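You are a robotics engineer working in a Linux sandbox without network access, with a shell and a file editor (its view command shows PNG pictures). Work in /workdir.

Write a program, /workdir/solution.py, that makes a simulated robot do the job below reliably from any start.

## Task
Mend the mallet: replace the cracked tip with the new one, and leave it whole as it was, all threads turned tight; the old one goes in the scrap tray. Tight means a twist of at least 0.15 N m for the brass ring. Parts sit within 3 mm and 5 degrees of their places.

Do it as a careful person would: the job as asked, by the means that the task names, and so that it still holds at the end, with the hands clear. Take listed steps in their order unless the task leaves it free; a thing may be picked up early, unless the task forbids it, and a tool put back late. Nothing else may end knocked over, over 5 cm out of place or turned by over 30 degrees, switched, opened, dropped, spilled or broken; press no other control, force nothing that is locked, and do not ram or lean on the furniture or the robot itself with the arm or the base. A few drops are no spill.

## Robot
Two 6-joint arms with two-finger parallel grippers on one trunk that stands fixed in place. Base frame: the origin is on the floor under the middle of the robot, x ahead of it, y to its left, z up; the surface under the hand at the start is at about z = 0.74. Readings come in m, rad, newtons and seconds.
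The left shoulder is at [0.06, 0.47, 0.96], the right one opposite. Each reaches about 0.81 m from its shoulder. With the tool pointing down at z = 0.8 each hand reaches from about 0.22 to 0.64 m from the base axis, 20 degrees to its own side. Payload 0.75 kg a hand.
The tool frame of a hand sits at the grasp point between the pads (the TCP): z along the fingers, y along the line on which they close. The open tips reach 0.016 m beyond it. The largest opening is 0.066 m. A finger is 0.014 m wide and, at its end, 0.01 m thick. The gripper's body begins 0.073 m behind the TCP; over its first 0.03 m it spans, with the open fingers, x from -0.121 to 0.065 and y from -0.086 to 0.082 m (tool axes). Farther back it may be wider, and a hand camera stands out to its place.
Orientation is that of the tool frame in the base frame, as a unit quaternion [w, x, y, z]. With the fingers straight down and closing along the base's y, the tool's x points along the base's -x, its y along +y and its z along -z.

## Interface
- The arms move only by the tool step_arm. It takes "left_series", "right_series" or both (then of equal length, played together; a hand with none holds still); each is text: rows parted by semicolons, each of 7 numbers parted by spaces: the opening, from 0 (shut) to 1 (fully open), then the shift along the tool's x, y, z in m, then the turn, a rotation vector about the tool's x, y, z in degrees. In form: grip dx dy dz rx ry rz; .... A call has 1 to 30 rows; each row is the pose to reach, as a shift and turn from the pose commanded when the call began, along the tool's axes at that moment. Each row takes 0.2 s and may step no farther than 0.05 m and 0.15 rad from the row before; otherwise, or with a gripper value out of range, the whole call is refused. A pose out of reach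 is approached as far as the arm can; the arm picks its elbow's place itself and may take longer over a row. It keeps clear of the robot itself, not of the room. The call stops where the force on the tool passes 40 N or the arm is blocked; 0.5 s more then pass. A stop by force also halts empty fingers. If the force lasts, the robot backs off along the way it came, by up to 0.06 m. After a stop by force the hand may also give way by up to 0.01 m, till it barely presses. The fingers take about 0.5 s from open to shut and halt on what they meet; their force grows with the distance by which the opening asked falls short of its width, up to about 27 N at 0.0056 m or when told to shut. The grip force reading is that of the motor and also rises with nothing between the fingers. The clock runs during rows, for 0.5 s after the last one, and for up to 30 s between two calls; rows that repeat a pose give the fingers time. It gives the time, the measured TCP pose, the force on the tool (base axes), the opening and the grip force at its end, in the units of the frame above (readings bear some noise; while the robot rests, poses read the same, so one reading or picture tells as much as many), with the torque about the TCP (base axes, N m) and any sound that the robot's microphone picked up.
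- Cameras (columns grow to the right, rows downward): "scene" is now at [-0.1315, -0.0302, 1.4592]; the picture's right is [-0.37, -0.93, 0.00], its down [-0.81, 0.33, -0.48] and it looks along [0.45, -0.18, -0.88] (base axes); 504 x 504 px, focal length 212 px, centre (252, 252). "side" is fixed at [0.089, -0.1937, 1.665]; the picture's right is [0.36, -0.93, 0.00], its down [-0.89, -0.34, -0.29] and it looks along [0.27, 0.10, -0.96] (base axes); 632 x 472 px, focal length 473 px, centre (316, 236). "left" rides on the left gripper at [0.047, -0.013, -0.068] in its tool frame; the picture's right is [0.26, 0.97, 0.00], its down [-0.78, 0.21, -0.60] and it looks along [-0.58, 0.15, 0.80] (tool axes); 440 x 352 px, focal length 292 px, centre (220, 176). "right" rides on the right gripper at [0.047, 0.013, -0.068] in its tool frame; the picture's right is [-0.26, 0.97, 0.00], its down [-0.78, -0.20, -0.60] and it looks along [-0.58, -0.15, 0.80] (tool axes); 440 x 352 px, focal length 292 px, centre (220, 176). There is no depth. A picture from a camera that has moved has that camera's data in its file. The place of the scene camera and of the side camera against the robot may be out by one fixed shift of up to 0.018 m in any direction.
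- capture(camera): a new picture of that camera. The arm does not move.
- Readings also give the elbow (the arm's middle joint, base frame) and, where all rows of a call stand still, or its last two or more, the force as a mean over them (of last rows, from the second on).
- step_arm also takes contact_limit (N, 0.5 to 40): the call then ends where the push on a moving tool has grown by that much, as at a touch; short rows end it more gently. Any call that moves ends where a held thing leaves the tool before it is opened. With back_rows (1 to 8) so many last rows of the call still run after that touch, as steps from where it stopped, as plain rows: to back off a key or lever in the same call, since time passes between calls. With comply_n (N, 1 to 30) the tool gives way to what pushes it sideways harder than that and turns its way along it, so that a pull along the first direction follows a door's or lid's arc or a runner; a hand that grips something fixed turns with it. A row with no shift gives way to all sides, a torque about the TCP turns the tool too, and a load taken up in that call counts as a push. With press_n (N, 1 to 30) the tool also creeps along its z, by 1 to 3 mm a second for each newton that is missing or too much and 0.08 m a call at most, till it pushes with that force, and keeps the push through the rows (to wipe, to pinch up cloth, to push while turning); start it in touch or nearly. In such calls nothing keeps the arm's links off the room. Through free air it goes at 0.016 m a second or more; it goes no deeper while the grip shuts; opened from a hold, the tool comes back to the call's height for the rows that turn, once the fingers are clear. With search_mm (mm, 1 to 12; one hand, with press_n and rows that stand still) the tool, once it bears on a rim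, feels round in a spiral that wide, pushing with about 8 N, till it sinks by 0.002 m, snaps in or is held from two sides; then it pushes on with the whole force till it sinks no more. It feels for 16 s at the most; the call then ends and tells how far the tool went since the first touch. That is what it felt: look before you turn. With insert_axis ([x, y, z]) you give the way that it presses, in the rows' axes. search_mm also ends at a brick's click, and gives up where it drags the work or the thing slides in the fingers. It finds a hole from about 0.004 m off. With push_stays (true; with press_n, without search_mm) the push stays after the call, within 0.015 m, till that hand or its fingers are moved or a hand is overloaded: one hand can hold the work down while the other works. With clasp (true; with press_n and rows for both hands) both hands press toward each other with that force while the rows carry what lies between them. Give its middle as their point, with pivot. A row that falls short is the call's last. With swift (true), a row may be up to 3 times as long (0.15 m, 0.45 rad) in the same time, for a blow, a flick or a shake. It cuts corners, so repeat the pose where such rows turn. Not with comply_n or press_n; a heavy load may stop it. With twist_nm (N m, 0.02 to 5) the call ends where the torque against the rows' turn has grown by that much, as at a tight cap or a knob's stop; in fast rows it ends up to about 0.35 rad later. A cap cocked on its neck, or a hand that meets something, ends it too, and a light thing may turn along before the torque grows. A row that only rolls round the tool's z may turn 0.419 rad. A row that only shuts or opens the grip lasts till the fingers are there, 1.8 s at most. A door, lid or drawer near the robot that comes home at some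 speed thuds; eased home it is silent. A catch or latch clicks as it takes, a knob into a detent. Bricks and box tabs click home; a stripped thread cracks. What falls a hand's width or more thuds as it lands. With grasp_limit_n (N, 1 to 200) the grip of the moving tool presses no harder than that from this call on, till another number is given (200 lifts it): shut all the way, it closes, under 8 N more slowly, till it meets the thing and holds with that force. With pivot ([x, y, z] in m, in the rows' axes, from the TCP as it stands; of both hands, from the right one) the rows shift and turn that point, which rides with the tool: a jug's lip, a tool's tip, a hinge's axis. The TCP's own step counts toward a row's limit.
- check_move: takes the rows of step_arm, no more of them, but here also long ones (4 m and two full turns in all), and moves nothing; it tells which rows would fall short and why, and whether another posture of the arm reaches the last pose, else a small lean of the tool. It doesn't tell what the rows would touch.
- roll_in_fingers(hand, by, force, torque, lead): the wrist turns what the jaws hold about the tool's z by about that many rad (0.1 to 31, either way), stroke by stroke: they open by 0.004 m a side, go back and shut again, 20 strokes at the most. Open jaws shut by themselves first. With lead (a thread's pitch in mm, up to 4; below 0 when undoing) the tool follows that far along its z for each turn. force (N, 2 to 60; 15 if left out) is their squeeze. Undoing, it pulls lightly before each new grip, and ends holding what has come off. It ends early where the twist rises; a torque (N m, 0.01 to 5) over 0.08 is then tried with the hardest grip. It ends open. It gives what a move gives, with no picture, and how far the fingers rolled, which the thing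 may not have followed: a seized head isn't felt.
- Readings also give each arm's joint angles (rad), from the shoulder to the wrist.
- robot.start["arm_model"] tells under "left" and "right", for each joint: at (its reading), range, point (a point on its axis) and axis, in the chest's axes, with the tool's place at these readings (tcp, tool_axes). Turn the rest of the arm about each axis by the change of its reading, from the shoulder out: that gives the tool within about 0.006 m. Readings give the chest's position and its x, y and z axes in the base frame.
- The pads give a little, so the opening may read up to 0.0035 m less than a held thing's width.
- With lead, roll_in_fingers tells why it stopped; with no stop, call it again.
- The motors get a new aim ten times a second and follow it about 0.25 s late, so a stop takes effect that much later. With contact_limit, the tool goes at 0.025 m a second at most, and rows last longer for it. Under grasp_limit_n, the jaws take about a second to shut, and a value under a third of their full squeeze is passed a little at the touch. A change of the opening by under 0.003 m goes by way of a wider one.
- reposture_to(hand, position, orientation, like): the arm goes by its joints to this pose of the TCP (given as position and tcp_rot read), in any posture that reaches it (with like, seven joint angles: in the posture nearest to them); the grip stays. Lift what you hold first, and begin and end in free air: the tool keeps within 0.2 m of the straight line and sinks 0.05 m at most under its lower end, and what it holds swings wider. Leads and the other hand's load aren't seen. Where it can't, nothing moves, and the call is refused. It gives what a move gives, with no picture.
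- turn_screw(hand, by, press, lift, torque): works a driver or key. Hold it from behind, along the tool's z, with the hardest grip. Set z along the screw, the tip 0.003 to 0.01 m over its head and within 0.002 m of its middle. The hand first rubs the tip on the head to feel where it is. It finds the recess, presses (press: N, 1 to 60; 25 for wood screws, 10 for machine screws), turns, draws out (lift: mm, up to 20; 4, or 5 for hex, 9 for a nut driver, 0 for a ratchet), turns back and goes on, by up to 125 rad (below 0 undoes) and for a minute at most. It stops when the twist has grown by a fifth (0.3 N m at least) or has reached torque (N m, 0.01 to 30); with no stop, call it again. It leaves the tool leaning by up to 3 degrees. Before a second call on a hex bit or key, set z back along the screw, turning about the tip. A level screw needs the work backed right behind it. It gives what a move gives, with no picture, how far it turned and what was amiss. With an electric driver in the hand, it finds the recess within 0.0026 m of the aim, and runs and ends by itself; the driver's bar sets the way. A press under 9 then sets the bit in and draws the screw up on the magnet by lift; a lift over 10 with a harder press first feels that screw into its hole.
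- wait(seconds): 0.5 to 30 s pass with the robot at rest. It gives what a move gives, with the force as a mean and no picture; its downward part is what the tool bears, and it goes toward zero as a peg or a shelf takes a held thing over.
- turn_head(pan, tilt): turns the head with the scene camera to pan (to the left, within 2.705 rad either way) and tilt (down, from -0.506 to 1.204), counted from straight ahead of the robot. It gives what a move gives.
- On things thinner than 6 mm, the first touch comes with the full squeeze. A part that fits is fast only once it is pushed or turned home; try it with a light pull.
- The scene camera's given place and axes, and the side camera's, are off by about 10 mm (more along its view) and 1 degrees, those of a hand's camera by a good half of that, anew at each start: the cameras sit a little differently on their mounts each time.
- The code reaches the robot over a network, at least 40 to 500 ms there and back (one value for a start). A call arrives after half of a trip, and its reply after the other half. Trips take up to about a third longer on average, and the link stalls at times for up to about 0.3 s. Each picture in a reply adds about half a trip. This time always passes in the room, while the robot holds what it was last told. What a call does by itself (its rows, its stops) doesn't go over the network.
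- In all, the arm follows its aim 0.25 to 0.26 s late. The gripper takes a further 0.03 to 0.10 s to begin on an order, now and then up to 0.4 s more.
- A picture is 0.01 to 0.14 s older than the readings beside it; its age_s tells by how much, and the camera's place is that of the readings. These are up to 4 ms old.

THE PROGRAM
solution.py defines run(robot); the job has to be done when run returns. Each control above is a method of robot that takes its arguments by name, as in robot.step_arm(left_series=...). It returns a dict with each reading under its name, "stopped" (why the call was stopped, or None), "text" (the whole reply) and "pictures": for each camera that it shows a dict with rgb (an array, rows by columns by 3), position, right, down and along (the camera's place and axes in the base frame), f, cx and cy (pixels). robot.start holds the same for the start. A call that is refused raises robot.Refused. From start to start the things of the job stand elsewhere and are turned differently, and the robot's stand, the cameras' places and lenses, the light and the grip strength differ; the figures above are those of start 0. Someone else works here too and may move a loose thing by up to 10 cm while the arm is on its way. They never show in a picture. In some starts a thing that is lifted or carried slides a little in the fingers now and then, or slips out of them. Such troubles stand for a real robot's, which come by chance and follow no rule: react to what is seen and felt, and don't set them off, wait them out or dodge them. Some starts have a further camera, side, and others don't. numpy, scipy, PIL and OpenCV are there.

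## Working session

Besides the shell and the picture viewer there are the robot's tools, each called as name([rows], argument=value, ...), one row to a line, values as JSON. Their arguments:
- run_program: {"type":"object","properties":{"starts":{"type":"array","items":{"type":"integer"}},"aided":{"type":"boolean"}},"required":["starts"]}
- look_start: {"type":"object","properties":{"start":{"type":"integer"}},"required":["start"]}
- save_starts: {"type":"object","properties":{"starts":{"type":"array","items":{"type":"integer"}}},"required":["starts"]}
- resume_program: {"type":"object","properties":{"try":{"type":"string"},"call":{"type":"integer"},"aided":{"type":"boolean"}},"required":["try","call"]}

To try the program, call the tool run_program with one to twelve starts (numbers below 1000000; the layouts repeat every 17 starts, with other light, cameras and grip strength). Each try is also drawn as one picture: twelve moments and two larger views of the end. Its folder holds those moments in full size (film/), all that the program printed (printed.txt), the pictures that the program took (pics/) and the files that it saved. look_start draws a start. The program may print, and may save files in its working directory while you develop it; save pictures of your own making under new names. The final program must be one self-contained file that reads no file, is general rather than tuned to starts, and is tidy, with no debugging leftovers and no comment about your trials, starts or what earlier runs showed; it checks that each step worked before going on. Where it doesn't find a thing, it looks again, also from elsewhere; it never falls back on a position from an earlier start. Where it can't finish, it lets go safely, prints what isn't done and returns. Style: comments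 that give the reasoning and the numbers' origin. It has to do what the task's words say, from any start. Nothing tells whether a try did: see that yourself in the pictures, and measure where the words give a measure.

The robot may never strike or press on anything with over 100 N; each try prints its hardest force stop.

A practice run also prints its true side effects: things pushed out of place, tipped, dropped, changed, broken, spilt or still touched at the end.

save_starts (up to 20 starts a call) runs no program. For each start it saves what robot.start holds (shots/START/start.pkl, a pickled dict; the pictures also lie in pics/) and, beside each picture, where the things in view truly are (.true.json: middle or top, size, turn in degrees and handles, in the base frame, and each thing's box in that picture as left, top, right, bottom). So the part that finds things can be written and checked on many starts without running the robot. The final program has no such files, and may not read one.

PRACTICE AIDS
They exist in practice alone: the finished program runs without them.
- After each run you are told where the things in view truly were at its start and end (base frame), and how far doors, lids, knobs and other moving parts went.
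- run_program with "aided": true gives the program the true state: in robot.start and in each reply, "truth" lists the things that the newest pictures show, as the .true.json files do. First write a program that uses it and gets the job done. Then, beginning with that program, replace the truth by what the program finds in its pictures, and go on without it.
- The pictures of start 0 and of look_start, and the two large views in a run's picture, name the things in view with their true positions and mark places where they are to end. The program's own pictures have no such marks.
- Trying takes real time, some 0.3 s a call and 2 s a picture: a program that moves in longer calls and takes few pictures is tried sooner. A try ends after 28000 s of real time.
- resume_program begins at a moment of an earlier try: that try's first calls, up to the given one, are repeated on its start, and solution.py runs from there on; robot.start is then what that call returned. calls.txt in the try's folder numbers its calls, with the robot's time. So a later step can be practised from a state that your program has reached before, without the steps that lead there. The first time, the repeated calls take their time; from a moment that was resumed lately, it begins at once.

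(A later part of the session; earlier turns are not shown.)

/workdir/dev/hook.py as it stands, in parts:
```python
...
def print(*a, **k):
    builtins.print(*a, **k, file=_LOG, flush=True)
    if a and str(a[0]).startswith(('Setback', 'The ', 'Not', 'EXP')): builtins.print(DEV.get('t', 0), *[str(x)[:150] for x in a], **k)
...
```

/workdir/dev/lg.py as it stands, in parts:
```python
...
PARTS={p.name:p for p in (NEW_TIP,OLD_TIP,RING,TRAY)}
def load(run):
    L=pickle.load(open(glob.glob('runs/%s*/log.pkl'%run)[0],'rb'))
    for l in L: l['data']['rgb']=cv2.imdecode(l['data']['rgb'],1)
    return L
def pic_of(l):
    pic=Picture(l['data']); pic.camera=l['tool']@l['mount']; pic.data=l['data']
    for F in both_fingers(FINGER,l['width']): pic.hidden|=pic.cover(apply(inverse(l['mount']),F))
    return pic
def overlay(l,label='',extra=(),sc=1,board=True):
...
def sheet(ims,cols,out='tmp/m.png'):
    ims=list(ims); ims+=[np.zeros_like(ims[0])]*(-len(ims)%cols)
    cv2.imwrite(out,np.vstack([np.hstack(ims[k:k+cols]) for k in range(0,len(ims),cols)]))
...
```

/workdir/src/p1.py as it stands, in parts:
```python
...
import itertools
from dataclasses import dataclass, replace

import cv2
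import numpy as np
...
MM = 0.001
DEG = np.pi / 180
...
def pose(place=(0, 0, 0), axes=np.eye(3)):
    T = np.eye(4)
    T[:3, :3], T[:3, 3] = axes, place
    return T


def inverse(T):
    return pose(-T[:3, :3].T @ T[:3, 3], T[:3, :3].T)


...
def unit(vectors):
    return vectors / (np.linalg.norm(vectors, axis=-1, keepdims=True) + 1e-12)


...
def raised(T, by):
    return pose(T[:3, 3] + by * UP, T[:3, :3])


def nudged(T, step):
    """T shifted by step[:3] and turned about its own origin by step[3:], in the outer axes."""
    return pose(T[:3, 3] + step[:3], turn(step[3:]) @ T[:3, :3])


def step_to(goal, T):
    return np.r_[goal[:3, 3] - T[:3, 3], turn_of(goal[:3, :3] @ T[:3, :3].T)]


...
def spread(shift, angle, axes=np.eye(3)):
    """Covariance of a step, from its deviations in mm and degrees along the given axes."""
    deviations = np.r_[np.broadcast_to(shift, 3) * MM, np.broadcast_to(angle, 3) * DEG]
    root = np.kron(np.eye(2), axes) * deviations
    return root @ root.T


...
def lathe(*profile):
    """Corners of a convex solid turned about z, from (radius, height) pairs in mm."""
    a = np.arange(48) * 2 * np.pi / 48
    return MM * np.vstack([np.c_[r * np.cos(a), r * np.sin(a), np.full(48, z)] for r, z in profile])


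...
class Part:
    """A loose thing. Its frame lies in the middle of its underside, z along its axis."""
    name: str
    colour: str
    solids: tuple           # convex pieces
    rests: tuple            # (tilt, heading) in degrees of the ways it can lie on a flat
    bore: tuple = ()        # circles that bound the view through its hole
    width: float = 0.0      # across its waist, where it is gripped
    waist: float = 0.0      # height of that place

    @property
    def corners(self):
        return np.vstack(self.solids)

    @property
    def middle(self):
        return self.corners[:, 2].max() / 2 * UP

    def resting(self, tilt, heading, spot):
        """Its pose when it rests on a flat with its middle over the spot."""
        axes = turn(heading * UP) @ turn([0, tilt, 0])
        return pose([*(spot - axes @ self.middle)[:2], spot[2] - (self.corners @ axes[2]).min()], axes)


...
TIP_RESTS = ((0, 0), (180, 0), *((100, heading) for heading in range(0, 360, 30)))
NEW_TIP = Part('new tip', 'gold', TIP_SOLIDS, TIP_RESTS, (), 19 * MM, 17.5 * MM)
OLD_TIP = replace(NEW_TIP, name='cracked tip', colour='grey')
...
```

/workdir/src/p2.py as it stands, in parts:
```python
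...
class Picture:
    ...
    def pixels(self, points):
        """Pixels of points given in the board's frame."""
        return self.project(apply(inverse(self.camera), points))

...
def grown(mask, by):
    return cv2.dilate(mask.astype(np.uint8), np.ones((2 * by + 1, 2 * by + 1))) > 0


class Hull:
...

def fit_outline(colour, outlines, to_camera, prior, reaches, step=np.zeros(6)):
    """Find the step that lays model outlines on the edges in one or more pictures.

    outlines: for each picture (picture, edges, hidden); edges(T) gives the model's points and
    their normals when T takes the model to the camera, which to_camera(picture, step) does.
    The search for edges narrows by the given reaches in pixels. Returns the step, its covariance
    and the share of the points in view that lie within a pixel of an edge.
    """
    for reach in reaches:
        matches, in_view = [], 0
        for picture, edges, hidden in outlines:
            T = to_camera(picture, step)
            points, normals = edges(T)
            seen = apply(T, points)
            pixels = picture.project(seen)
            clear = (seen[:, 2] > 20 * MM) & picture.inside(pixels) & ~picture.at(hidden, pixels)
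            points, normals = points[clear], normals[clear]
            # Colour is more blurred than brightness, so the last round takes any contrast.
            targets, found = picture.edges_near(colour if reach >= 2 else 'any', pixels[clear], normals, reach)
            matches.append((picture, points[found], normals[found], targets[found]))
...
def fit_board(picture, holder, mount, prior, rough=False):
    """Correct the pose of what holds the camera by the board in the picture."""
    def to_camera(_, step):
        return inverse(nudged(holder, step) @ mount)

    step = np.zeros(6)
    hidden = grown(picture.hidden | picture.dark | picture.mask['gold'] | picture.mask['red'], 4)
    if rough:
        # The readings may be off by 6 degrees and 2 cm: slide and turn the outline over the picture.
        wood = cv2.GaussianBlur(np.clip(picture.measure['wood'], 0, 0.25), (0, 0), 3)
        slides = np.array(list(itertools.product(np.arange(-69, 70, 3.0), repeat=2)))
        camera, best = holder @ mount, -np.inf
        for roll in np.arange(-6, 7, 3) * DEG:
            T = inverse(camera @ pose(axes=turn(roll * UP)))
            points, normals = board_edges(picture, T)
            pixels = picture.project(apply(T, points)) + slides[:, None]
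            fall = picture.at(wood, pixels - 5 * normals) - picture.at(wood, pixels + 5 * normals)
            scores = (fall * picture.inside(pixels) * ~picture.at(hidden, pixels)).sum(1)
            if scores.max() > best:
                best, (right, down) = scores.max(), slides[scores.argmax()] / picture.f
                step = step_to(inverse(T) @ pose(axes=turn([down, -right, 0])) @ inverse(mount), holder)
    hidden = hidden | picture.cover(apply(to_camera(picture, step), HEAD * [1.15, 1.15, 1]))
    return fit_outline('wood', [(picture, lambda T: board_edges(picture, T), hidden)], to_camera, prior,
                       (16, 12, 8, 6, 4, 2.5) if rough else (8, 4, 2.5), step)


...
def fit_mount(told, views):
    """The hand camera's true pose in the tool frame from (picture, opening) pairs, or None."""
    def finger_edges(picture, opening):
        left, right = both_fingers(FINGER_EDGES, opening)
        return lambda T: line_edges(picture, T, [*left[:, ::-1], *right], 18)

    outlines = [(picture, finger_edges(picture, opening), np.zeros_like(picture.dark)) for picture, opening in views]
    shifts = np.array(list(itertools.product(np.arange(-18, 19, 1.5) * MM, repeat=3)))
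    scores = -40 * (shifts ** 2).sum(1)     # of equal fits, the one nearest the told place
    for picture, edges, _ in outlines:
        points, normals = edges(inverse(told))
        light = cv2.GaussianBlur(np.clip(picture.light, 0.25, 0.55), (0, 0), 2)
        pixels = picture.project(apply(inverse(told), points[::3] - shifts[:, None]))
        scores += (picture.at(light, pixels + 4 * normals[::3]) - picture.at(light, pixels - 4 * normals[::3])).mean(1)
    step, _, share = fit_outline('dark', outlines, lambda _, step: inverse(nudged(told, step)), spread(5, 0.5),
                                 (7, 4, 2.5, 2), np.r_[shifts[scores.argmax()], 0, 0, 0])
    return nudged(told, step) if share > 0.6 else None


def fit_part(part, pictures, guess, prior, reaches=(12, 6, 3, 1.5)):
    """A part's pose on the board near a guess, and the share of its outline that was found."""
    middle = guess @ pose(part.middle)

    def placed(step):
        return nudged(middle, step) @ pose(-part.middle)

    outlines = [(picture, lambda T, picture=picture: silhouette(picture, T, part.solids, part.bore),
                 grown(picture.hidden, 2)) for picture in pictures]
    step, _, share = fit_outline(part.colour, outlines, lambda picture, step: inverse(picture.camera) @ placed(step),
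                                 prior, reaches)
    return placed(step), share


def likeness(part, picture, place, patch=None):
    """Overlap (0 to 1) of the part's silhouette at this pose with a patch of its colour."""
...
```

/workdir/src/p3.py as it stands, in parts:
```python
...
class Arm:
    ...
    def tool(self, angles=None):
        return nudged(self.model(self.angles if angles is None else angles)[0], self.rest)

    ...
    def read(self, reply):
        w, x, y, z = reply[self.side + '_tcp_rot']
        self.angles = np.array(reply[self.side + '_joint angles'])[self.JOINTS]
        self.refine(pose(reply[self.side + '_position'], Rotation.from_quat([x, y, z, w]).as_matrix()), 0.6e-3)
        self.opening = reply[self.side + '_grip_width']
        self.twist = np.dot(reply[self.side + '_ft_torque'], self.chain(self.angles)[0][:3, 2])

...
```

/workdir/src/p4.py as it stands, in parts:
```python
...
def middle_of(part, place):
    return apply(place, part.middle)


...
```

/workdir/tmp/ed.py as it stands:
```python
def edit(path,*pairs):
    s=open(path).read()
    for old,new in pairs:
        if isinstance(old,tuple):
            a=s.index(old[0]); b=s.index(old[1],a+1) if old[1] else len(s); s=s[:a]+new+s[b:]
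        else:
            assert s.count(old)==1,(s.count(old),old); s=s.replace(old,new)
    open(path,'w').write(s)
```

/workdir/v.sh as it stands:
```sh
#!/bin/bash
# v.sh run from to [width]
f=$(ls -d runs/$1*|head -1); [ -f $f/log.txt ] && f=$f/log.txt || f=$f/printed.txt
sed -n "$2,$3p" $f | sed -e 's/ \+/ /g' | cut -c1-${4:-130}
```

```bash
cd /workdir; ./v.sh 021_start108 221 290 170; cat dev/lg.py
```

```text
 496 on_mallet new tip [pic,pic] 0.0530 -> <-0.2 0.1 52.4 t1> [0.8241,0.9867] 
 501 look#70 <-19.6 86.6 141.9 t179> 0.87 [-0.1 -1.0 -0.1] [-0.1 0.0 0.0] 
 sight brass ring 0.83<-1.2 89.7 -0.2 t0>
 506 look#71 <-2.5 109.4 139.8 t180> 1.00 [-0.5 -0.4 0.8] [-0.0 -0.2 0.0] 
 sight brass ring 0.82<-1.6 89.3 0.0 t0>
 506 confirm brass ring (-0 90 11) -> <-1.6 89.7 0.6 t1> [0.7974,0.7999] 
 506 find brass ring -> <-1.6 89.7 0.6 t1> 
 506 plan brass ring <-1.6 89.7 0.6 t1> (0 0 55) [0.0000] [left,right] -> [left,<-1.5 89.6 17.8 t180>] 
 506 use left -> None 
 513 look#72 <-2.1 90.5 56.9 t180> 0.95 [-0.1 1.0 -0.3] [0.1 0.1 0.2] 
 517 settle <-0.7 89.7 16.7 t180> [0.3 0.6 0.2] 1s bias [-1.0 -2.2 -1.4]
 517 look#73 <-0.4 90.0 16.9 t180> 0.43 [-0.0 -0.3 0.0] [ 0.0 0.0 -0.0] UNTIED
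 521 pick brass ring (0 0 55) [0.0000] -> True ## brass [ 0 91 23] t1 | crack [-89 25 16] t0 | tip [ 0 1 65] t0 | scrap [-93 23 11] t0 | malle [86 1 29] t0 | board [0.318
 525 look#74 <-2.8 -0.3 107.2 t180> 0.87 [-1.0 -0.7 0.2] [ 0.0 -0.0 -0.1] 
 held <0.7 0.0 17.1 t180> NOFIT
 528 settle <0.4 0.1 97.8 t180> [-0.7 0.5 0.0] 3s bias [-1.8 -2.0 -1.6]
 532 lower <0.4 0.1 71.8 t180> -> 0.0034 
 534 look#75 <0.1 0.2 107.4 t179> 0.73 [-0.5 -0.3 -0.1] [ 0.0 -0.0 0.0] 
 held <1.3 -0.1 19.5 t174> 
 536 settle <-0.7 0.1 100.3 t174> [-0.7 0.7 -1.0] 2s bias [-1.9 -2.4 -1.2]
 FORCE [-2.5, 3.6, 22.9] <4.5 -0.3 89.9 t173>
 FORCE [-0.5, 1.5, 25.2] <9.1 -0.1 84.6 t172>
 540 lower <-0.7 0.1 74.3 t174> -> 0.0104 
 542 look#76 <-1.0 -0.7 109.8 t175> 0.79 [ 0.2 -0.4 0.1] [0.0 0.0 0.0] 
 held <1.3 -0.1 19.5 t174> NOFIT
 545 settle <-0.7 0.1 100.3 t174> [ 0.3 -0.8 1.4] 3s bias [-1.5 -2.6 -0.6]
 FORCE [-3.1, 2.7, 22.8] <3.7 -0.3 81.9 t173>
 549 lower <-0.7 0.1 74.3 t174> -> 0.0076 
 551 look#77 <-1.3 -0.6 110.5 t175> 0.82 [-0.3 -0.3 0.2] [ 0.0 0.0 -0.0] 
 held <1.3 -0.1 19.5 t174> NOFIT
 554 settle <-0.7 0.1 100.3 t174> [ 0.7 -0.1 1.0] 3s bias [-1.2 -2.9 -0.2]
 FORCE [-4.2, 4.1, 23.5] <3.3 0.3 81.4 t173>
 558 lower <-0.7 0.1 74.3 t174> -> 0.0072 
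 558 screw_ring_on -> EXC Setback('the ring does not go over the tip') ## brass [ 3 -1 76] t5 | crack [-89 25 16] t0 | tip [ 3 -1 79] t5 | scrap [-93 23 11] t0 | malle [8
Setback: the ring does not go over the tip.
 562 look#78 <-20.8 -1.3 140.9 t180> 0.67 [-0.7 -0.8 0.1] [-0.1 -0.0 0.0] 
 held <1.3 -0.1 19.5 t174> NOFIT
 566 look#79 <5.1 89.3 58.8 t173> 1.00 [0.2 0.2 0.0] [ 0.1 -0.1 -0.1] 
 held <1.3 -0.1 19.5 t174> NOFIT
 FORCE [-3.6, 1.4, 22.6] <5.9 90.8 31.5 t173>
 571 settle <-0.6 90.1 24.6 t174> [ 0.9 1.5 -0.9] 5s bias [ -9.4 4.3 -12.2]
 FORCE [-4.2, 4.1, 24.3] <1.3 91.2 18.9 t174>
 573 lower <-0.6 90.1 19.6 t174> -> -0.0007 
 577 let_go -> None ## brass [ 7 90 63] t7 | crack [-89 25 16] t0 | tip [ 7 89 66] t7 | scrap [-93 23 11] t0 | malle [89 89 20] t7 | board [0.318, 0.219] -45.0
 577 put_down (0 90 0) [0.0000] -> None 
 577 recover -> None 
 577 use left -> None 
 585 look#80 <-4.2 -0.6 100.3 t179> 0.78 [-0.4 -0.4 0.1] [-0.0 -0.1 -0.1] 
 592 look#81 <-3.6 -0.4 100.3 t179> 0.71 [-0.2 -0.2 -0.5] [-0.0 0.1 0.0] 
 592 on_mallet brass ring [pic,pic] 0.0527 -> None [0.1375,0.5155] 
 592 use left -> None 
 595 look#82 <2.5 1.0 107.4 t179> 0.71 [ 0.4 0.1 -0.2] [-0.0 -0.0 -0.0] 
 600 look#83 <0.7 0.6 107.2 t180> 0.71 [-0.0 -0.3 0.4] [-0.0 -0.1 0.1] 
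 600 on_mallet new tip [pic,pic] 0.0530 -> None [0.1204,0.6459] 
 600 screw_ring_on -> EXC Setback('the new tip is not on the mallet') ## brass [ 7 90 63] t7 | crack [-89 25 16] t0 | tip [ 7 89 66] t7 | scrap [-93 23 11] t0 | malle [89
Setback: the new tip is not on the mallet.
 607 look#84 <-21.8 -1.5 139.7 t180> 0.76 [-0.4 -0.5 -0.1] [-0.0 0.0 -0.0] 
 607 recover -> None 
 607 use left -> None 
 612 look#85 <0.4 -1.2 103.1 t180> 0.69 [ 0.2 -0.2 -0.2] [-0.0 0.0 0.0] 
 617 look#86 <-0.3 -0.4 103.8 t180> 0.74 [0.1 0.2 0.3] [ 0.0 -0.1 0.0] 
 617 on_mallet brass ring [pic,pic] 0.0527 -> None [0.1266,0.5114] 
 617 use left -> None 
 620 look#87 <0.0 1.0 106.9 t179> 0.72 [-0.8 -0.4 0.1] [ 0.0 -0.1 -0.0] 
 625 look#88 <-0.5 -0.3 105.7 t180> 0.71 [-0.2 -0.3 -0.2] [-0.0 0.0 -0.0] 
 625 on_mallet new tip [pic,pic] 0.0530 -> None [0.1019,0.6328] 
 625 screw_ring_on -> EXC Setback('the new tip is not on the mallet') ## brass [ 7 90 63] t7 | crack [-89 25 16] t0 | tip [ 7 89 66] t7 | scrap [-93 23 11] t0 | malle [89
Setback: the new tip is not on the mallet.
 632 look#89 <-22.0 -0.3 139.4 t180> 0.76 [-0.0 -0.3 0.3] [ 0.0 -0.0 -0.0] 
 632 recover -> None 
import pickle,sys,json,time,glob
exec(open('src/p1.py').read()+open('src/p2.py').read()+open('src/p3.py').read()+open('src/p4.py').read())
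np.set_printoptions(precision=2, suppress=True, linewidth=200, floatmode='fixed')
PARTS={p.name:p for p in (NEW_TIP,OLD_TIP,RING,TRAY)}
def load(run):
    L=pickle.load(open(glob.glob('runs/%s*/log.pkl'%run)[0],'rb'))
    for l in L: l['data']['rgb']=cv2.imdecode(l['data']['rgb'],1)
    return L
def pic_of(l):
    pic=Picture(l['data']); pic.camera=l['tool']@l['mount']; pic.data=l['data']
    for F in both_fingers(FINGER,l['width']): pic.hidden|=pic.cover(apply(inverse(l['mount']),F))
    return pic
def overlay(l,label='',extra=(),sc=1,board=True):
    pic=pic_of(l); im=cv2.resize(l['data']['rgb'][...,::-1].copy(),None,fx=sc,fy=sc,interpolation=cv2.INTER_CUBIC); T=inverse(pic.camera)
    items=[(T,board_edges(pic,T)[0],(255,0,0))] if board else []
    for part,P in extra: items.append((T@P,silhouette(pic,T@P,part.solids,part.bore)[0],(255,0,255)))
    for T,pts,c in items:
        s=apply(T,pts)
        for p in pic.project(s[s[:,2]>.01]):
            if abs(p).max()<2000: cv2.circle(im,tuple(int(v) for v in (p+.5)*sc),0 if sc<2 else 1,c,-1)
    return cv2.putText(im,label,(4,14),0,.5,(0,0,255))
def sheet(ims,cols,out='tmp/m.png'):
    ims=list(ims); ims+=[np.zeros_like(ims[0])]*(-len(ims)%cols)
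    cv2.imwrite(out,np.vstack([np.hstack(ims[k:k+cols]) for k in range(0,len(ims),cols)]))
if __name__=='__main__' and len(sys.argv)>2 and sys.argv[0].endswith('lg.py'):
    L=load(sys.argv[1]); ids=[int(a) for a in sys.argv[2:]]
    sheet([overlay(L[i],'#%d'%i,[(PARTS[L[i]['load']],L[i]['tool']@L[i]['held'])] if L[i]['load'] else []) for i in ids],min(len(ids),3 if len(ids)!=4 else 2))
```

```bash
cd /workdir; python3 dev/lg.py 021_start108 16 20 72 73 74 75 76 22 23
```

```text
(no output)
```

View /workdir/tmp/m.png

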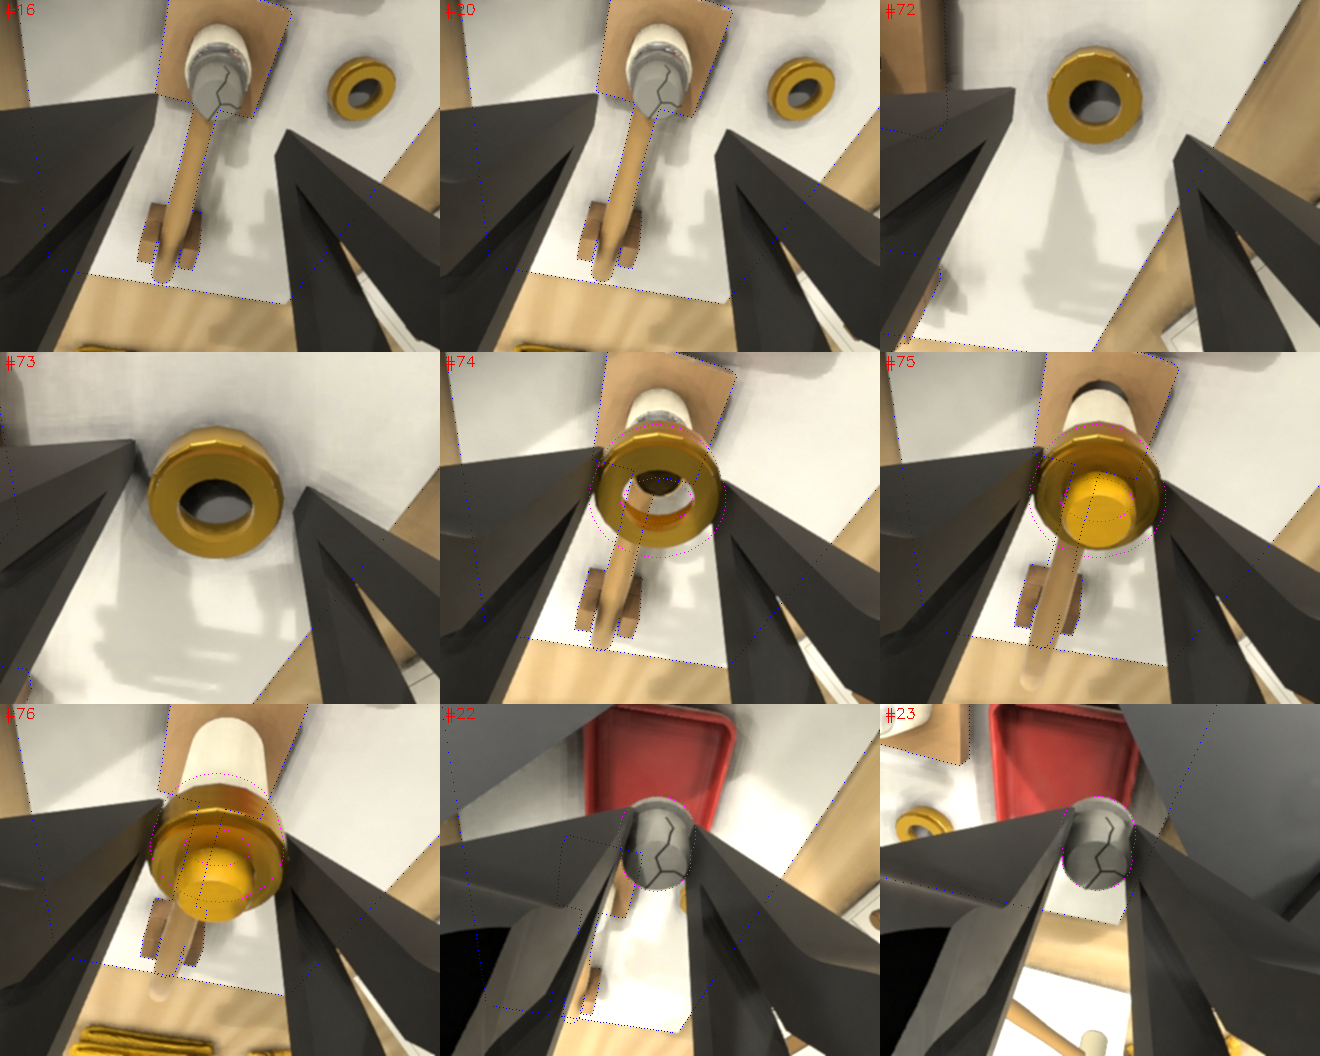

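```bash
cd /workdir; cat > tmp/h1.py <<'E'
exec(open('dev/lg.py').read().split("if __name__")[0])
import os
runs=sorted(d for d in os.listdir('runs') if os.path.exists('runs/%s/log.pkl'%d) and d>='017')
for run in runs:
    L=load(run); prev=None
    for i,l in enumerate(L):
        if not l['load']: continue
        if run=='021_start108' and 24<i<47: continue
        part=PARTS[l['load']]; pic=pic_of(l); tool=l['tool']; held=l['held']
        t=time.time()
        p0,s0=fit_part(part,[pic],tool@held,spread((2,.4,1.5),(1,6,1),tool[:3,:3]),(20,12,6,3,1.5))
        fits=[]
        for x,z,a in itertools.product((-4,0,4),(0,4,8),(-15,0,15)):
            mid=held@pose(part.middle)
            g=nudged(mid,np.r_[x*MM,0,z*MM,0,a*DEG,0])@pose(-part.middle)
            p,s=fit_part(part,[pic],tool@g,spread((2,.4,2),(1,6,1),tool[:3,:3]),(12,6,3,1.5))
            fits.append((s,p))
        s1,p1=max(fits,key=lambda f:f[0])
        def d(p):
            a=inverse(tool)@p@pose(part.middle); b=held@pose(part.middle); s=step_to(a,b); return '%5.1f %5.1f %5.1f'%(s[0]*1e3,s[2]*1e3,s[4]/DEG)
        print(run[:3],run[9:],i,part.name[:5],'%.2f'%s0,d(p0),'| %.2f'%s1,d(p1),'lk %.2f'%likeness(part,pic,p1))
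print(time.time()-t)
E
python3 tmp/h1.py
```

```text
017 0 9 brass 0.77  -2.3  -0.1   1.8 | 0.77  -2.3  -0.2   1.9 lk 0.73
017 0 10 brass 0.78  -0.0   0.1   0.8 | 0.80  -0.2   0.3   0.6 lk 0.74
017 0 11 brass 0.51  -2.9  -2.3   3.7 | 0.53  -3.3  -0.6  10.0 lk 0.68
017 0 12 brass 0.16  -1.9  -0.8   1.9 | 0.26   4.7   1.1   2.0 lk 0.34
017 0 13 brass 0.28  -1.4   0.1   3.4 | 0.46   4.7   8.2  21.0 lk 0.31
017 0 14 brass 0.17   0.0  -0.3   2.4 | 0.30  -3.8   4.0  17.6 lk 0.62
017 0 15 brass 0.21   0.4   0.1   0.8 | 0.39   0.8   4.5  -1.4 lk 0.37
017 0 16 brass 0.22  -0.4   0.0   2.8 | 0.31  -2.7   0.2  14.9 lk 0.61
017 0 17 brass 0.28   0.3   0.7   1.7 | 0.41   3.9   7.1  18.6 lk 0.32
017 0 18 brass 0.22   0.0   0.2  -0.1 | 0.32   3.3   0.6  -0.4 lk 0.36
017 0 19 brass 0.26   0.5   0.0   0.5 | 0.37  -0.9  -0.7  18.9 lk 0.61
017 0 20 brass 0.27   0.1   0.6   1.8 | 0.30  -3.3   1.3  16.9 lk 0.64
017 0 21 brass 0.25   0.3   0.5   1.5 | 0.35  -0.6   3.6 -11.4 lk 0.36
017 0 22 brass 0.24   0.6   0.1   2.5 | 0.33   4.2   5.9  16.5 lk 0.32
017 0 23 brass 0.22  -0.4   0.2   0.8 | 0.36   3.4   0.6  -0.0 lk 0.36
017 0 24 brass 0.23   0.4  -0.2   1.5 | 0.31   2.8   8.1  16.4 lk 0.33
017 0 25 brass 0.19   0.1  -0.3   2.1 | 0.42  -3.7   0.5  14.2 lk 0.63
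018 0 10 brass 0.96  -1.3  -1.0   0.9 | 1.00  -1.8  -0.2   0.6 lk 0.98
018 0 11 brass 1.00  -0.1   0.1  -0.1 | 1.00  -0.1   0.2  -0.2 lk 0.96
018 0 16 crack 0.97  -0.3  -0.2  -0.7 | 0.97  -0.2  -0.2  -0.7 lk 0.75
018 0 17 crack 0.87  -0.0   0.0  -0.3 | 0.97   0.5  -0.8  -2.2 lk 0.96
018 0 31 new t 0.97   0.0  -0.2   0.5 | 1.00   0.6  -1.1  -1.9 lk 0.98
018 0 41 brass 0.99  -0.8  -0.6   0.7 | 1.00  -0.7  -0.7   0.7 lk 0.95
019 101 61 brass 0.87  -2.3  -0.0  -0.4 | 0.87  -2.3  -0.0  -0.4 lk 0.98
019 101 62 brass 0.98   0.4  -0.7   0.1 | 0.98   0.5  -0.8   0.1 lk 0.97
019 101 69 crack 0.93  -1.0   0.6  -4.8 | 0.93  -1.1   0.7  -4.3 lk 0.73
019 101 70 crack 0.72  -0.3   0.2  -0.8 | 0.88  -1.3   3.1  13.2 lk 0.74
019 101 71 crack 0.97   0.0   0.1  -0.1 | 0.97  -1.4   3.5  11.8 lk 0.97
019 101 72 crack 0.90  -0.0   0.1   0.8 | 0.95   0.6  -1.3  -4.8 lk 0.98
019 101 73 crack 0.95  -0.2   0.4   0.8 | 0.95  -1.4   3.5  11.3 lk 0.98
019 101 74 crack 1.00  -0.0   0.2   0.4 | 1.00  -0.1   0.2   0.6 lk 0.98
019 101 75 crack 0.87  -0.0   0.0  -0.1 | 0.87  -0.0   0.0  -0.1 lk 0.97
019 101 76 crack 0.87   0.0  -0.0  -0.1 | 0.90   0.2  -0.5  -1.3 lk 0.95
019 101 77 crack 0.92  -0.0   0.1  -0.4 | 0.95  -0.6   1.5   3.6 lk 0.96
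019 101 78 crack 1.00  -0.0   0.1   0.6 | 1.00  -0.3   0.8   2.5 lk 0.98
019 101 79 crack 1.00   0.0  -0.0  -0.1 | 1.00  -0.2   0.6   1.5 lk 0.99
019 101 80 crack 0.97  -0.0   0.3   0.3 | 1.00   0.6  -1.3  -4.9 lk 0.98
019 101 81 crack 0.54  -0.7   0.4  -3.5 | 0.79  -1.8   1.8  -4.3 lk 0.96
019 101 82 crack 0.55  -0.7   0.3  -3.6 | 0.82  -2.1   2.6  -2.1 lk 0.90
019 101 83 crack 0.55  -0.1   0.2   0.2 | 0.95   0.1   1.1  11.8 lk 0.97
019 101 84 crack 0.89   0.7  -0.4   3.6 | 0.97   0.1   1.0   8.7 lk 0.99
019 101 85 crack 1.00  -0.1   0.0   0.7 | 1.00  -0.3   0.5   2.1 lk 0.98
019 101 86 crack 1.00   0.0  -0.0  -0.2 | 1.00   0.7  -1.6  -5.1 lk 0.97
019 101 87 crack 0.92   0.0   0.1   0.2 | 0.95  -0.7   1.9   8.7 lk 0.97
019 101 88 crack 0.92   0.2  -0.1   0.2 | 0.87  -0.9   2.5  12.2 lk 0.81
019 101 89 crack 1.00   0.0  -0.0  -0.3 | 1.00   0.0  -0.0  -0.3 lk 0.99
019 102 10 brass 0.59   0.8   1.3  -1.4 | 0.84   1.8   0.4  -2.8 lk 0.96
019 102 11 brass 0.97   1.2  -1.2  -1.3 | 0.97   1.2  -1.3  -1.2 lk 0.96
019 102 16 crack 0.76  -1.5   0.8  -7.0 | 0.92  -2.7   3.1  -2.3 lk 0.77
019 102 17 crack 0.51   0.3  -0.3   1.9 | 0.95  -0.3   1.2  10.9 lk 0.88
019 102 25 new t 0.90  -0.0  -0.1  -0.1 | 0.90  -0.0  -0.1  -0.2 lk 0.99
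019 102 35 brass 0.89   1.4   0.6  -0.9 | 0.91   1.6   0.2  -0.7 lk 0.92
019 106 18 brass 0.93  -0.3   0.1  -0.4 | 0.90  -0.4   0.2  -0.5 lk 0.91
019 106 19 brass 0.98  -0.1   0.3  -0.8 | 0.98  -0.1   0.3  -0.8 lk 0.96
019 106 24 crack 1.00  -0.7   0.3   0.5 | 1.00  -0.7   0.3   0.6 lk 0.98
019 106 25 crack 0.87   0.1   0.0   1.0 | 0.87   0.1   0.0   1.1 lk 0.93
019 106 26 crack 0.95   0.0   0.0  -0.5 | 0.95   0.0   0.1  -0.4 lk 0.88
019 106 27 crack 1.00  -0.2   0.2   0.3 | 1.00  -0.2   0.2   0.4 lk 0.98
019 106 28 crack 0.92  -0.0   0.0   0.2 | 0.92  -0.0   0.0   0.3 lk 0.98
019 106 29 crack 0.92   0.2  -0.5  -0.5 | 0.92   0.2  -0.5  -0.4 lk 0.96
019 106 30 crack 0.97  -0.1   0.3   0.2 | 0.97  -0.1   0.3   0.2 lk 0.96
019 106 31 crack 1.00  -0.1   0.2   0.4 | 1.00  -0.1   0.2   0.5 lk 0.98
019 106 32 crack 0.97   0.1  -0.1  -0.2 | 0.97   0.1  -0.1  -0.2 lk 0.97
019 106 33 crack 1.00  -0.1   0.1  -0.2 | 1.00  -0.1   0.2  -0.1 lk 0.99
019 106 34 crack 0.97   0.0  -0.2   0.2 | 0.97   0.0  -0.2   0.2 lk 0.97
019 106 35 crack 1.00  -0.0   0.1  -0.4 | 1.00  -0.0   0.1  -0.4 lk 0.98
019 106 36 crack 0.97   0.1  -0.2   0.9 | 0.97   0.1  -0.2   0.9 lk 0.97
019 106 37 crack 0.95   0.1   0.0  -0.8 | 0.97  -0.1   0.5   0.6 lk 0.97
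019 106 38 crack 0.97  -0.0   0.1   1.7 | 0.97  -0.1   0.1   1.7 lk 0.97
021 101 12 brass 0.71  -0.7  -2.4  -1.1 | 0.72  -0.7  -2.5  -1.0 lk 0.84
021 101 13 brass 0.94   0.3  -0.5   0.0 | 0.93   0.3  -0.5   0.0 lk 0.95
021 101 18 crack 0.82  -0.5   0.1  -3.7 | 0.85  -1.8   1.6  -5.8 lk 0.91
021 101 19 crack 0.68  -0.2  -0.0  -2.1 | 0.84  -2.3   0.4 -16.0 lk 0.91
021 101 20 crack 0.62   0.2   0.1   1.1 | 0.79  -1.3   1.3  -0.5 lk 0.96
021 101 32 new t 0.72  -1.0  -0.5   1.3 | 0.75  -0.9  -0.6  -0.3 lk 0.98
021 101 33 new t 0.86   0.4  -0.2  -2.9 | 0.89   0.3  -0.1  -3.2 lk 0.98
021 101 45 brass 0.82  -0.6  -0.1  -2.1 | 0.82  -0.6  -0.2  -2.1 lk 0.95
021 106 16 brass 0.99   0.6  -0.4  -0.5 | 1.00   0.6  -0.5  -0.5 lk 0.97
021 106 17 brass 0.98   0.1  -0.3  -0.1 | 0.98   0.1  -0.3  -0.1 lk 0.97
021 106 22 crack 0.94  -0.2   0.1  -1.3 | 0.97  -0.3   0.2  -1.7 lk 0.97
021 106 23 crack 0.94   0.2  -0.2   1.5 | 0.97   0.2  -0.2   1.7 lk 0.96
021 106 24 crack 0.97  -0.1   0.1   2.4 | 1.00   0.0  -0.1   1.9 lk 0.98
021 106 34 new t 1.00  -0.4   0.0  -0.7 | 1.00  -0.4   0.0  -0.7 lk 0.99
021 106 45 brass 0.88   0.4   0.5  -0.2 | 0.92   0.1   1.0  -0.6 lk 0.95
021 108 12 brass 0.74   0.6  -0.5  -1.3 | 0.76   0.6  -0.5  -1.3 lk 0.98
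021 108 13 brass 0.89   0.0   0.3   0.4 | 0.92  -0.1   0.4   0.4 lk 0.96
021 108 22 crack 0.92   0.0   0.1  -3.2 | 0.92  -0.0   0.2  -2.8 lk 0.83
021 108 23 crack 0.57  -0.5   0.3  -3.5 | 0.97   0.4  -0.6  -1.1 lk 0.89
021 108 24 crack 0.83  -0.5   0.4  -3.7 | 1.00   1.0  -0.9   0.3 lk 0.98
021 108 47 crack 0.64   0.0  -0.2   1.0 | 0.94  -0.9   1.5   4.2 lk 0.77
021 108 63 new t 0.84   0.0  -0.6  -0.1 | 0.86   0.2  -0.8  -0.8 lk 0.99
021 108 74 brass 0.47   0.3   2.6   2.2 | 0.73  -0.4   5.6  -3.0 lk 0.90
021 108 75 brass 0.57  -0.0   2.5   5.1 | 0.58  -0.1   2.6   5.4 lk 0.81
021 108 76 brass 0.29  -2.3  -1.7  -2.1 | 0.43  -1.1  -1.1  16.4 lk 0.90
021 108 77 brass 0.25  -2.6  -0.8  -0.8 | 0.39  -2.2  -0.9 -15.4 lk 0.73
021 108 78 brass 0.26  -2.5  -1.1  -0.6 | 0.40  -0.9  -1.4  18.3 lk 0.91
021 108 79 brass 0.15   0.2  -0.4  -1.1 | 0.27   3.3   2.9  19.9 lk 0.60
021 111 14 brass 0.89  -1.0  -0.4  -1.4 | 0.89  -1.0  -0.4  -1.4 lk 0.86
021 111 15 brass 0.95   0.3  -0.0   1.1 | 0.96   0.4  -0.1   1.1 lk 0.97
021 111 20 crack 0.67  -0.3  -0.1  -1.0 | 0.77  -1.7   2.4  14.0 lk 0.94
021 111 21 crack 0.80   0.0   0.0  -1.2 | 0.93  -1.4   2.7  12.9 lk 0.95
021 111 22 crack 0.73  -0.1  -0.0  -0.3 | 0.97   0.8  -1.2  -2.3 lk 0.95
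021 111 32 new t 1.00  -0.3   0.0  -0.9 | 1.00  -0.3   0.0  -0.9 lk 0.98
021 111 43 brass 0.96  -0.6   0.0  -0.8 | 0.97  -1.1   0.8  -1.1 lk 0.95
021 111 44 brass 0.97  -0.1   0.2  -0.0 | 0.97  -0.4   0.6  -0.2 lk 0.95
021 113 12 brass 0.77  -0.9  -3.5  -1.1 | 0.93  -0.5  -4.1  -1.0 lk 0.98
021 113 13 brass 0.98   0.5  -0.7  -0.1 | 0.98   0.5  -0.7  -0.1 lk 0.97
021 113 20 crack 1.00  -0.6   0.3   0.8 | 1.00  -0.6   0.3   0.7 lk 0.95
021 113 21 crack 0.95   0.0  -0.0   0.1 | 0.95   0.0  -0.0   0.1 lk 0.92
021 113 22 crack 1.00  -0.0   0.2   0.3 | 1.00  -0.1   0.3  -0.0 lk 0.97
021 113 33 new t 0.94  -0.0  -0.8   0.4 | 0.97   0.1  -0.9   0.1 lk 0.99
021 113 34 new t 0.94   0.1  -0.1  -0.1 | 0.97  -0.2   0.4   0.9 lk 0.99
021 113 45 brass 0.90  -0.7  -0.5  -0.8 | 0.88  -0.9  -0.3  -1.2 lk 0.97
021 117 12 brass 0.84   0.8   0.3  -0.4 | 0.82   0.8   0.4  -0.5 lk 0.90
021 117 13 brass 0.96   0.1  -0.4  -0.0 | 0.97   0.1  -0.3  -0.0 lk 0.97
021 117 18 crack 0.92  -0.6   0.5  -2.7 | 0.94  -1.1   1.4   0.1 lk 0.97
021 117 19 crack 0.89  -1.1   0.7  -6.1 | 0.94  -1.3   2.4  11.1 lk 0.96
021 117 20 crack 0.53   0.2  -0.1   3.0 | 1.00   0.4   0.6  12.1 lk 0.96
021 117 30 new t 1.00  -1.3   1.1   1.1 | 1.00  -1.6   1.5   2.5 lk 0.99
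021 117 35 new t 0.64   0.3   0.0   2.3 | 0.78   0.3   0.2   3.3 lk 0.98
021 117 46 brass 0.82  -1.0   0.4  -0.5 | 0.88  -1.2   0.8  -0.7 lk 0.96
1.1816699504852295
```

```bash
cd /workdir; cat > tmp/h2.py <<'E'
exec(open('dev/lg.py').read().split("if __name__")[0])
ims=[]
for run,i in [('018_start0',31),('019_start102',25),('021_start101',32),('021_start101',33),('021_start106',34),('021_start108',63),('021_start111',32),('021_start113',33),('021_start117',30),('021_start117',35)]:
    l=load(run)[i]; part=PARTS[l['load']]; pic=pic_of(l)
    P=l['tool']@l['held']; c=pic.pixels(middle_of(part,P))
    im=overlay(l,'',[],3,False); x,y=(c*3).astype(int)
    im=cv2.copyMakeBorder(im,200,200,200,200,0)[y+200-170:y+200+170,x+200-150:x+200+150].copy()
    t=l['truth']['tip']
    cv2.putText(im,'%s %d t%s'%(run[9:],i,t['tilt']),(4,14),0,.5,(0,0,255)); ims.append(im)
sheet(ims,5)
E
python3 tmp/h2.py
```

```text
(no output)
```

View /workdir/tmp/m.png

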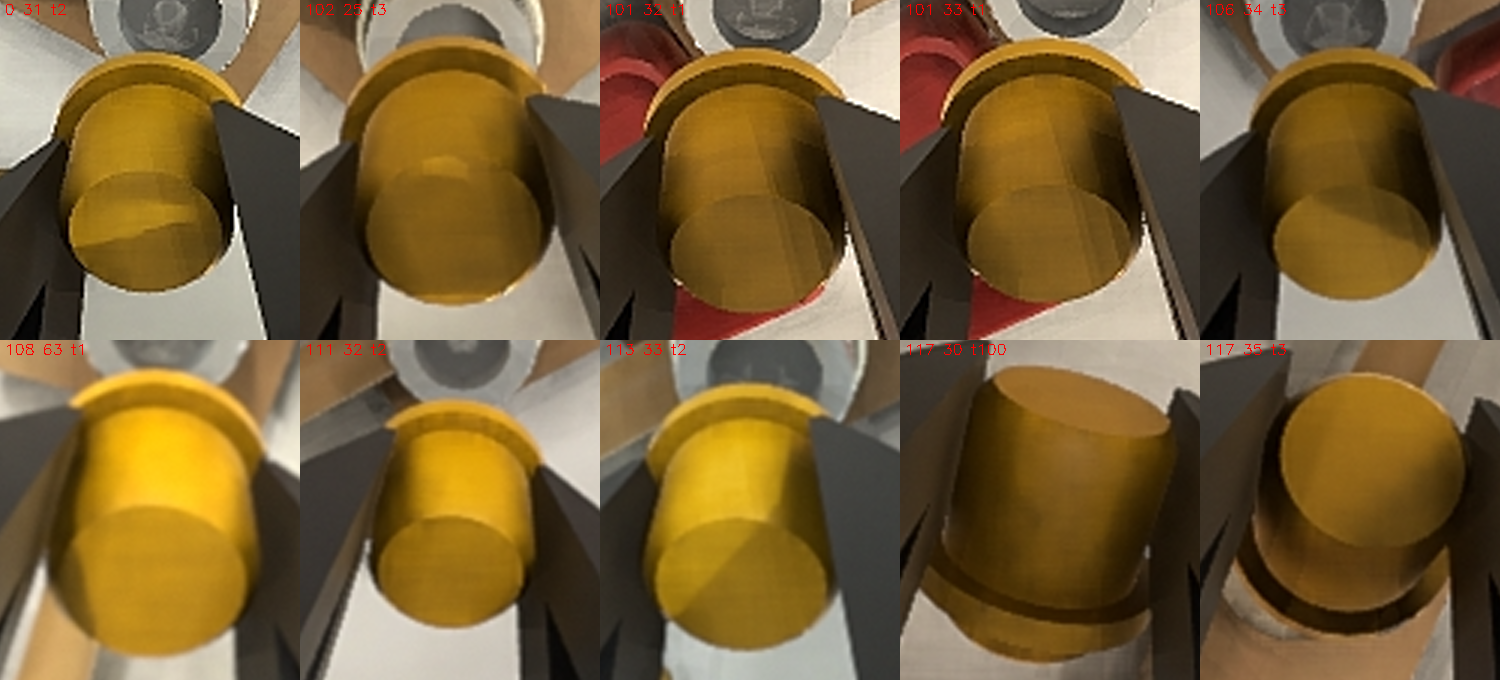

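```bash
cd /workdir; cp -r src tmp/src_021; cat > tmp/e.py <<'E'
exec(open('tmp/ed.py').read())
edit('src/p1.py',
("""    waist: float = 0.0      # height of that place
""","""    waist: float = 0.0      # height of that place
    face: tuple = ()        # rim of its flat top, if that shows as an edge inside its outline
"""),
("(), 19 * MM, 17.5 * MM)","(), 19 * MM, 17.5 * MM, (lathe((8.4, 24)),))"))
edit('src/p2.py',
(("def fit_outline(","    for reach in reaches"),'''def fit_outline(outlines, to_camera, prior, reaches, step=np.zeros(6)):
    """Find the step that lays model outlines on the edges in one or more pictures.

    An outline is (picture, colour inside it, edges, hidden). edges(T) gives the model's points and
    their normals when T takes the model to the camera, which to_camera(picture, step) does.
    The search for edges narrows by the given reaches in pixels. Returns the step, its covariance
    and the share of the points in view that lie within a pixel of an edge.
    """
'''),
("""        for picture, edges, hidden in outlines:
            T = to_camera""","""        for picture, colour, edges, hidden in outlines:
            if colour == 'any' and reach > 6:       # too many edges of any kind lie that near
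                continue
            T = to_camera"""),
("fit_outline('wood', [(picture, lambda T","fit_outline([(picture, 'wood', lambda T"),
("outlines = [(picture, finger_edges(","outlines = [(picture, 'dark', finger_edges("),
("for picture, edges, _ in outlines","for picture, _, edges, _ in outlines"),
("fit_outline('dark', outlines,","fit_outline(outlines,"),
(("    outlines = [(picture, lambda T, picture=picture","    return placed(step), share"),'''    outlines = []
    for picture in pictures:
        hidden = grown(picture.hidden, 2)
        outlines.append((picture, part.colour, partial(silhouette, picture, solids=part.solids, bore=part.bore), hidden))
        # A tip's outline alone hardly tells a pitch from a shift along the view; its face does.
        if FACE and part.face and unit(picture.camera[:3, 3] - guess[:3, 3]) @ guess[:3, 2] > 0.4:
            outlines.append((picture, 'any', partial(silhouette, picture, solids=part.face), hidden))
    step, _, share = fit_outline(outlines, lambda picture, step: inverse(picture.camera) @ placed(step), prior, reaches)
'''))
edit('src/p1.py',("from dataclasses import dataclass, replace\n","from dataclasses import dataclass, replace\nfrom functools import partial\n"))
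E
python3 tmp/e.py; cat > tmp/h3.py <<'E'
exec(open('dev/lg.py').read().split("if __name__")[0])
cases=[('018_start0',31),('019_start102',25),('021_start101',32),('021_start101',33),('021_start106',34),('021_start108',63),('021_start111',32),('021_start113',33),('021_start117',30),('021_start117',35),('021_start108',22),('021_start108',23),('021_start117',20),('021_start111',21),('019_start102',17),('021_start108',74),('021_start108',12),('021_start101',45)]
for run,i in cases:
    l=load(run)[i]; part=PARTS[l['load']]; pic=pic_of(l); tool=l['tool']; held=l['held']
    def d(p):
        a=inverse(tool)@p; s=step_to(a,held); return '%4.1f %4.1f %4.0f'%(s[0]*1e3,s[2]*1e3,s[4]/DEG)
    for FACE in (0,1):
      out=[]
      for lift in (0,2.5,5,8):
        fits=[]
        for s in (0,4,8):
            p,sh=fit_part(part,[pic],raised(tool@held,(lift-s)*MM),spread((1.5,.4,2),(1,6,1),tool[:3,:3]),(12,6,4,3,1.5))
            fits.append((sh-0.05*(s>0),sh,s,p))
        _,sh,s,p=max(fits,key=lambda f:f[0]); out.append('%.2f s%d %s'%(sh,s,d(p)))
      print(run[9:],i,part.name[:3],FACE,' | '.join(out))
E
python3 tmp/h3.py
```

```text
0 31 new 0 0.97 s0  0.1 -0.2    0 | 1.00 s0  0.2 -1.1   -2 | 1.00 s0  0.2 -2.0   -4 | 1.00 s4  0.1 -1.6   -3
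0 31 new 1 0.95 s0  0.2  0.8    4 | 0.95 s4  0.2  0.9    4 | 0.95 s4  0.2  0.8    4 | 0.95 s8  0.2  0.8    4
102 25 new 0 0.90 s0 -0.1 -0.1   -0 | 0.89 s0 -0.1 -1.2   -3 | 0.89 s4 -0.1 -0.5   -1 | 0.90 s8 -0.1 -0.1   -0
102 25 new 1 0.85 s0  0.1  1.3    4 | 0.86 s8 -0.0  1.6    4 | 0.83 s8  0.0  1.4    4 | 0.85 s8  0.1  1.3    4
101 32 new 0 0.75 s0 -0.7 -1.0    0 | 0.89 s4 -1.2  0.2   -1 | 0.81 s4 -0.6 -1.3   -0 | 0.76 s0 -0.1 -7.1   -2
101 32 new 1 0.83 s4 -0.7  0.3    2 | 0.77 s4 -0.7 -0.3    2 | 0.85 s8 -0.5 -0.2    2 | 0.70 s8 -0.6 -1.1    1
101 33 new 0 0.86 s0 -0.4  0.0   -3 | 0.92 s4 -0.4  0.6   -2 | 0.92 s4 -0.2 -0.3   -3 | 0.86 s8 -0.4  0.0   -3
101 33 new 1 0.89 s0  0.3  0.3    1 | 0.86 s0  0.4  0.2    1 | 0.89 s4  0.4  0.3    1 | 0.89 s8  0.3  0.3    1
106 34 new 0 1.00 s0 -0.5  0.0   -1 | 1.00 s0 -0.7 -0.6   -3 | 0.97 s4 -0.7 -0.2   -2 | 1.00 s8 -0.5  0.0   -1
106 34 new 1 0.95 s0 -0.0  0.9    4 | 0.95 s4 -0.1  1.0    4 | 0.95 s4 -0.0  0.9    4 | 0.95 s8 -0.0  0.9    4
108 63 new 0 0.86 s0 -0.0 -0.8   -1 | 0.86 s0 -0.0 -1.6   -3 | 0.86 s4 -0.0 -1.2   -2 | 0.92 s4 -0.0 -2.1   -4
108 63 new 1 0.88 s4  0.3  0.9    5 | 0.88 s8  0.2  1.1    5 | 0.88 s8  0.3  0.9    5 | 0.66 s8  0.1 -0.7    0
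111 32 new 0 1.00 s0 -0.4 -0.0   -1 | 0.97 s8 -0.6  2.0    4 | 0.97 s8 -0.4  0.9    2 | 1.00 s8 -0.4 -0.0   -1
111 32 new 1 0.98 s0 -0.2  1.3    4 | 0.98 s4 -0.3  1.4    4 | 0.98 s8 -0.3  1.5    4 | 0.98 s8 -0.2  1.3    4
113 33 new 0 0.97 s0  0.1 -0.9    0 | 0.93 s0  0.0 -1.7   -3 | 0.97 s0  0.1 -2.4   -4 | 0.97 s8  0.1 -0.9    0
113 33 new 1 0.91 s4  0.4  0.2    5 | 0.93 s4  0.5  0.2    5 | 0.91 s8  0.5  0.2    5 | 0.78 s8  0.2 -0.6    2
117 30 new 0 1.00 s0 -1.4  1.3    1 | 0.97 s0 -1.1  0.6   -0 | 0.97 s8 -1.5  1.5    1 | 1.00 s8 -1.4  1.3    1
117 30 new 1 1.00 s0 -1.1  0.8   -1 | 0.98 s0 -0.9  0.3   -1 | 0.98 s4 -1.0  0.6   -1 | 1.00 s8 -1.1  0.8   -1
117 35 new 0 0.72 s0  0.6  0.7    3 | 0.69 s0  1.8 -0.6    5 | 0.68 s0  3.8 -2.8    0 | 0.97 s4  3.0 -0.9    8
117 35 new 1 0.79 s4 -2.1  2.0   -4 | 0.85 s4 -1.9  1.7   -5 | 0.81 s8 -2.0  1.9   -4 | 0.66 s4  3.2 -1.0    7
108 22 cra 0 0.92 s0 -0.6  0.2   -3 | 0.91 s4 -0.6  0.5   -2 | 0.94 s4 -0.7 -0.0   -4 | 0.92 s8 -0.6  0.2   -3
108 22 cra 1 0.94 s0 -0.2  1.3    2 | 0.92 s4 -0.4  1.5    1 | 0.89 s8 -0.5  1.5    1 | 0.94 s8 -0.2  1.3    2
108 23 cra 0 0.63 s0 -1.3  0.3   -4 | 0.63 s0 -1.1 -0.6   -5 | 0.64 s8 -1.4  1.3   -1 | 0.63 s8 -1.3  0.3   -4
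108 23 cra 1 0.88 s4  0.2  1.6    5 | 0.82 s4  0.3  1.5    5 | 0.88 s8  0.2  1.5    5 | 0.56 s8 -1.2  0.6   -2
117 20 cra 0 0.53 s0  0.8 -0.1    3 | 0.83 s0  2.4 -1.8    3 | 0.86 s0  2.4 -2.6    1 | 0.86 s4  2.4 -2.3    2
117 20 cra 1 0.96 s0  2.6  0.1    9 | 0.76 s4  0.9  1.4    7 | 0.96 s4  2.6  0.0    9 | 0.96 s8  2.6  0.1    9
111 21 cra 0 0.80 s0 -0.2  0.0   -1 | 0.83 s0 -0.1 -0.7   -3 | 0.83 s8 -0.3  1.1    2 | 0.80 s8 -0.2  0.0   -1
111 21 cra 1 0.95 s0  0.1  1.4    4 | 0.91 s4  0.0  1.5    4 | 0.91 s8 -0.0  1.5    4 | 0.95 s8  0.1  1.4    4
102 17 cra 0 0.55 s4  0.0  1.9    4 | 0.89 s0  1.4 -1.5    1 | 0.89 s0  1.5 -2.7   -1 | 0.87 s4  1.5 -2.1    0
102 17 cra 1 0.88 s0  1.6  0.6    7 | 0.86 s4  1.2  1.0    7 | 0.74 s8  0.2  2.0    6 | 0.88 s8  1.6  0.6    7
108 74 bra 0 0.74 s4 -0.6  5.2   -2 | 0.74 s8 -0.7  5.4   -2 | 0.72 s8 -0.3  4.7   -1 | 0.68 s8 -0.0  4.1   -0
108 74 bra 1 0.74 s4 -0.6  5.2   -2 | 0.74 s8 -0.7  5.4   -2 | 0.72 s8 -0.3  4.7   -1 | 0.68 s8 -0.0  4.1   -0
108 12 bra 0 0.75 s0  0.4 -0.5   -1 | 0.71 s0  0.6 -0.7   -1 | 0.74 s0  0.7 -0.9   -1 | 0.75 s8  0.4 -0.5   -1
108 12 bra 1 0.75 s0  0.4 -0.5   -1 | 0.71 s0  0.6 -0.7   -1 | 0.74 s0  0.7 -0.9   -1 | 0.75 s8  0.4 -0.5   -1
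101 45 bra 0 0.82 s0 -0.9 -0.1   -2 | 0.79 s0 -0.7 -0.4   -2 | 0.82 s4 -0.8 -0.3   -2 | 0.82 s8 -0.9 -0.1   -2
101 45 bra 1 0.82 s0 -0.9 -0.1   -2 | 0.79 s0 -0.7 -0.4   -2 | 0.82 s4 -0.8 -0.3   -2 | 0.82 s8 -0.9 -0.1   -2
```

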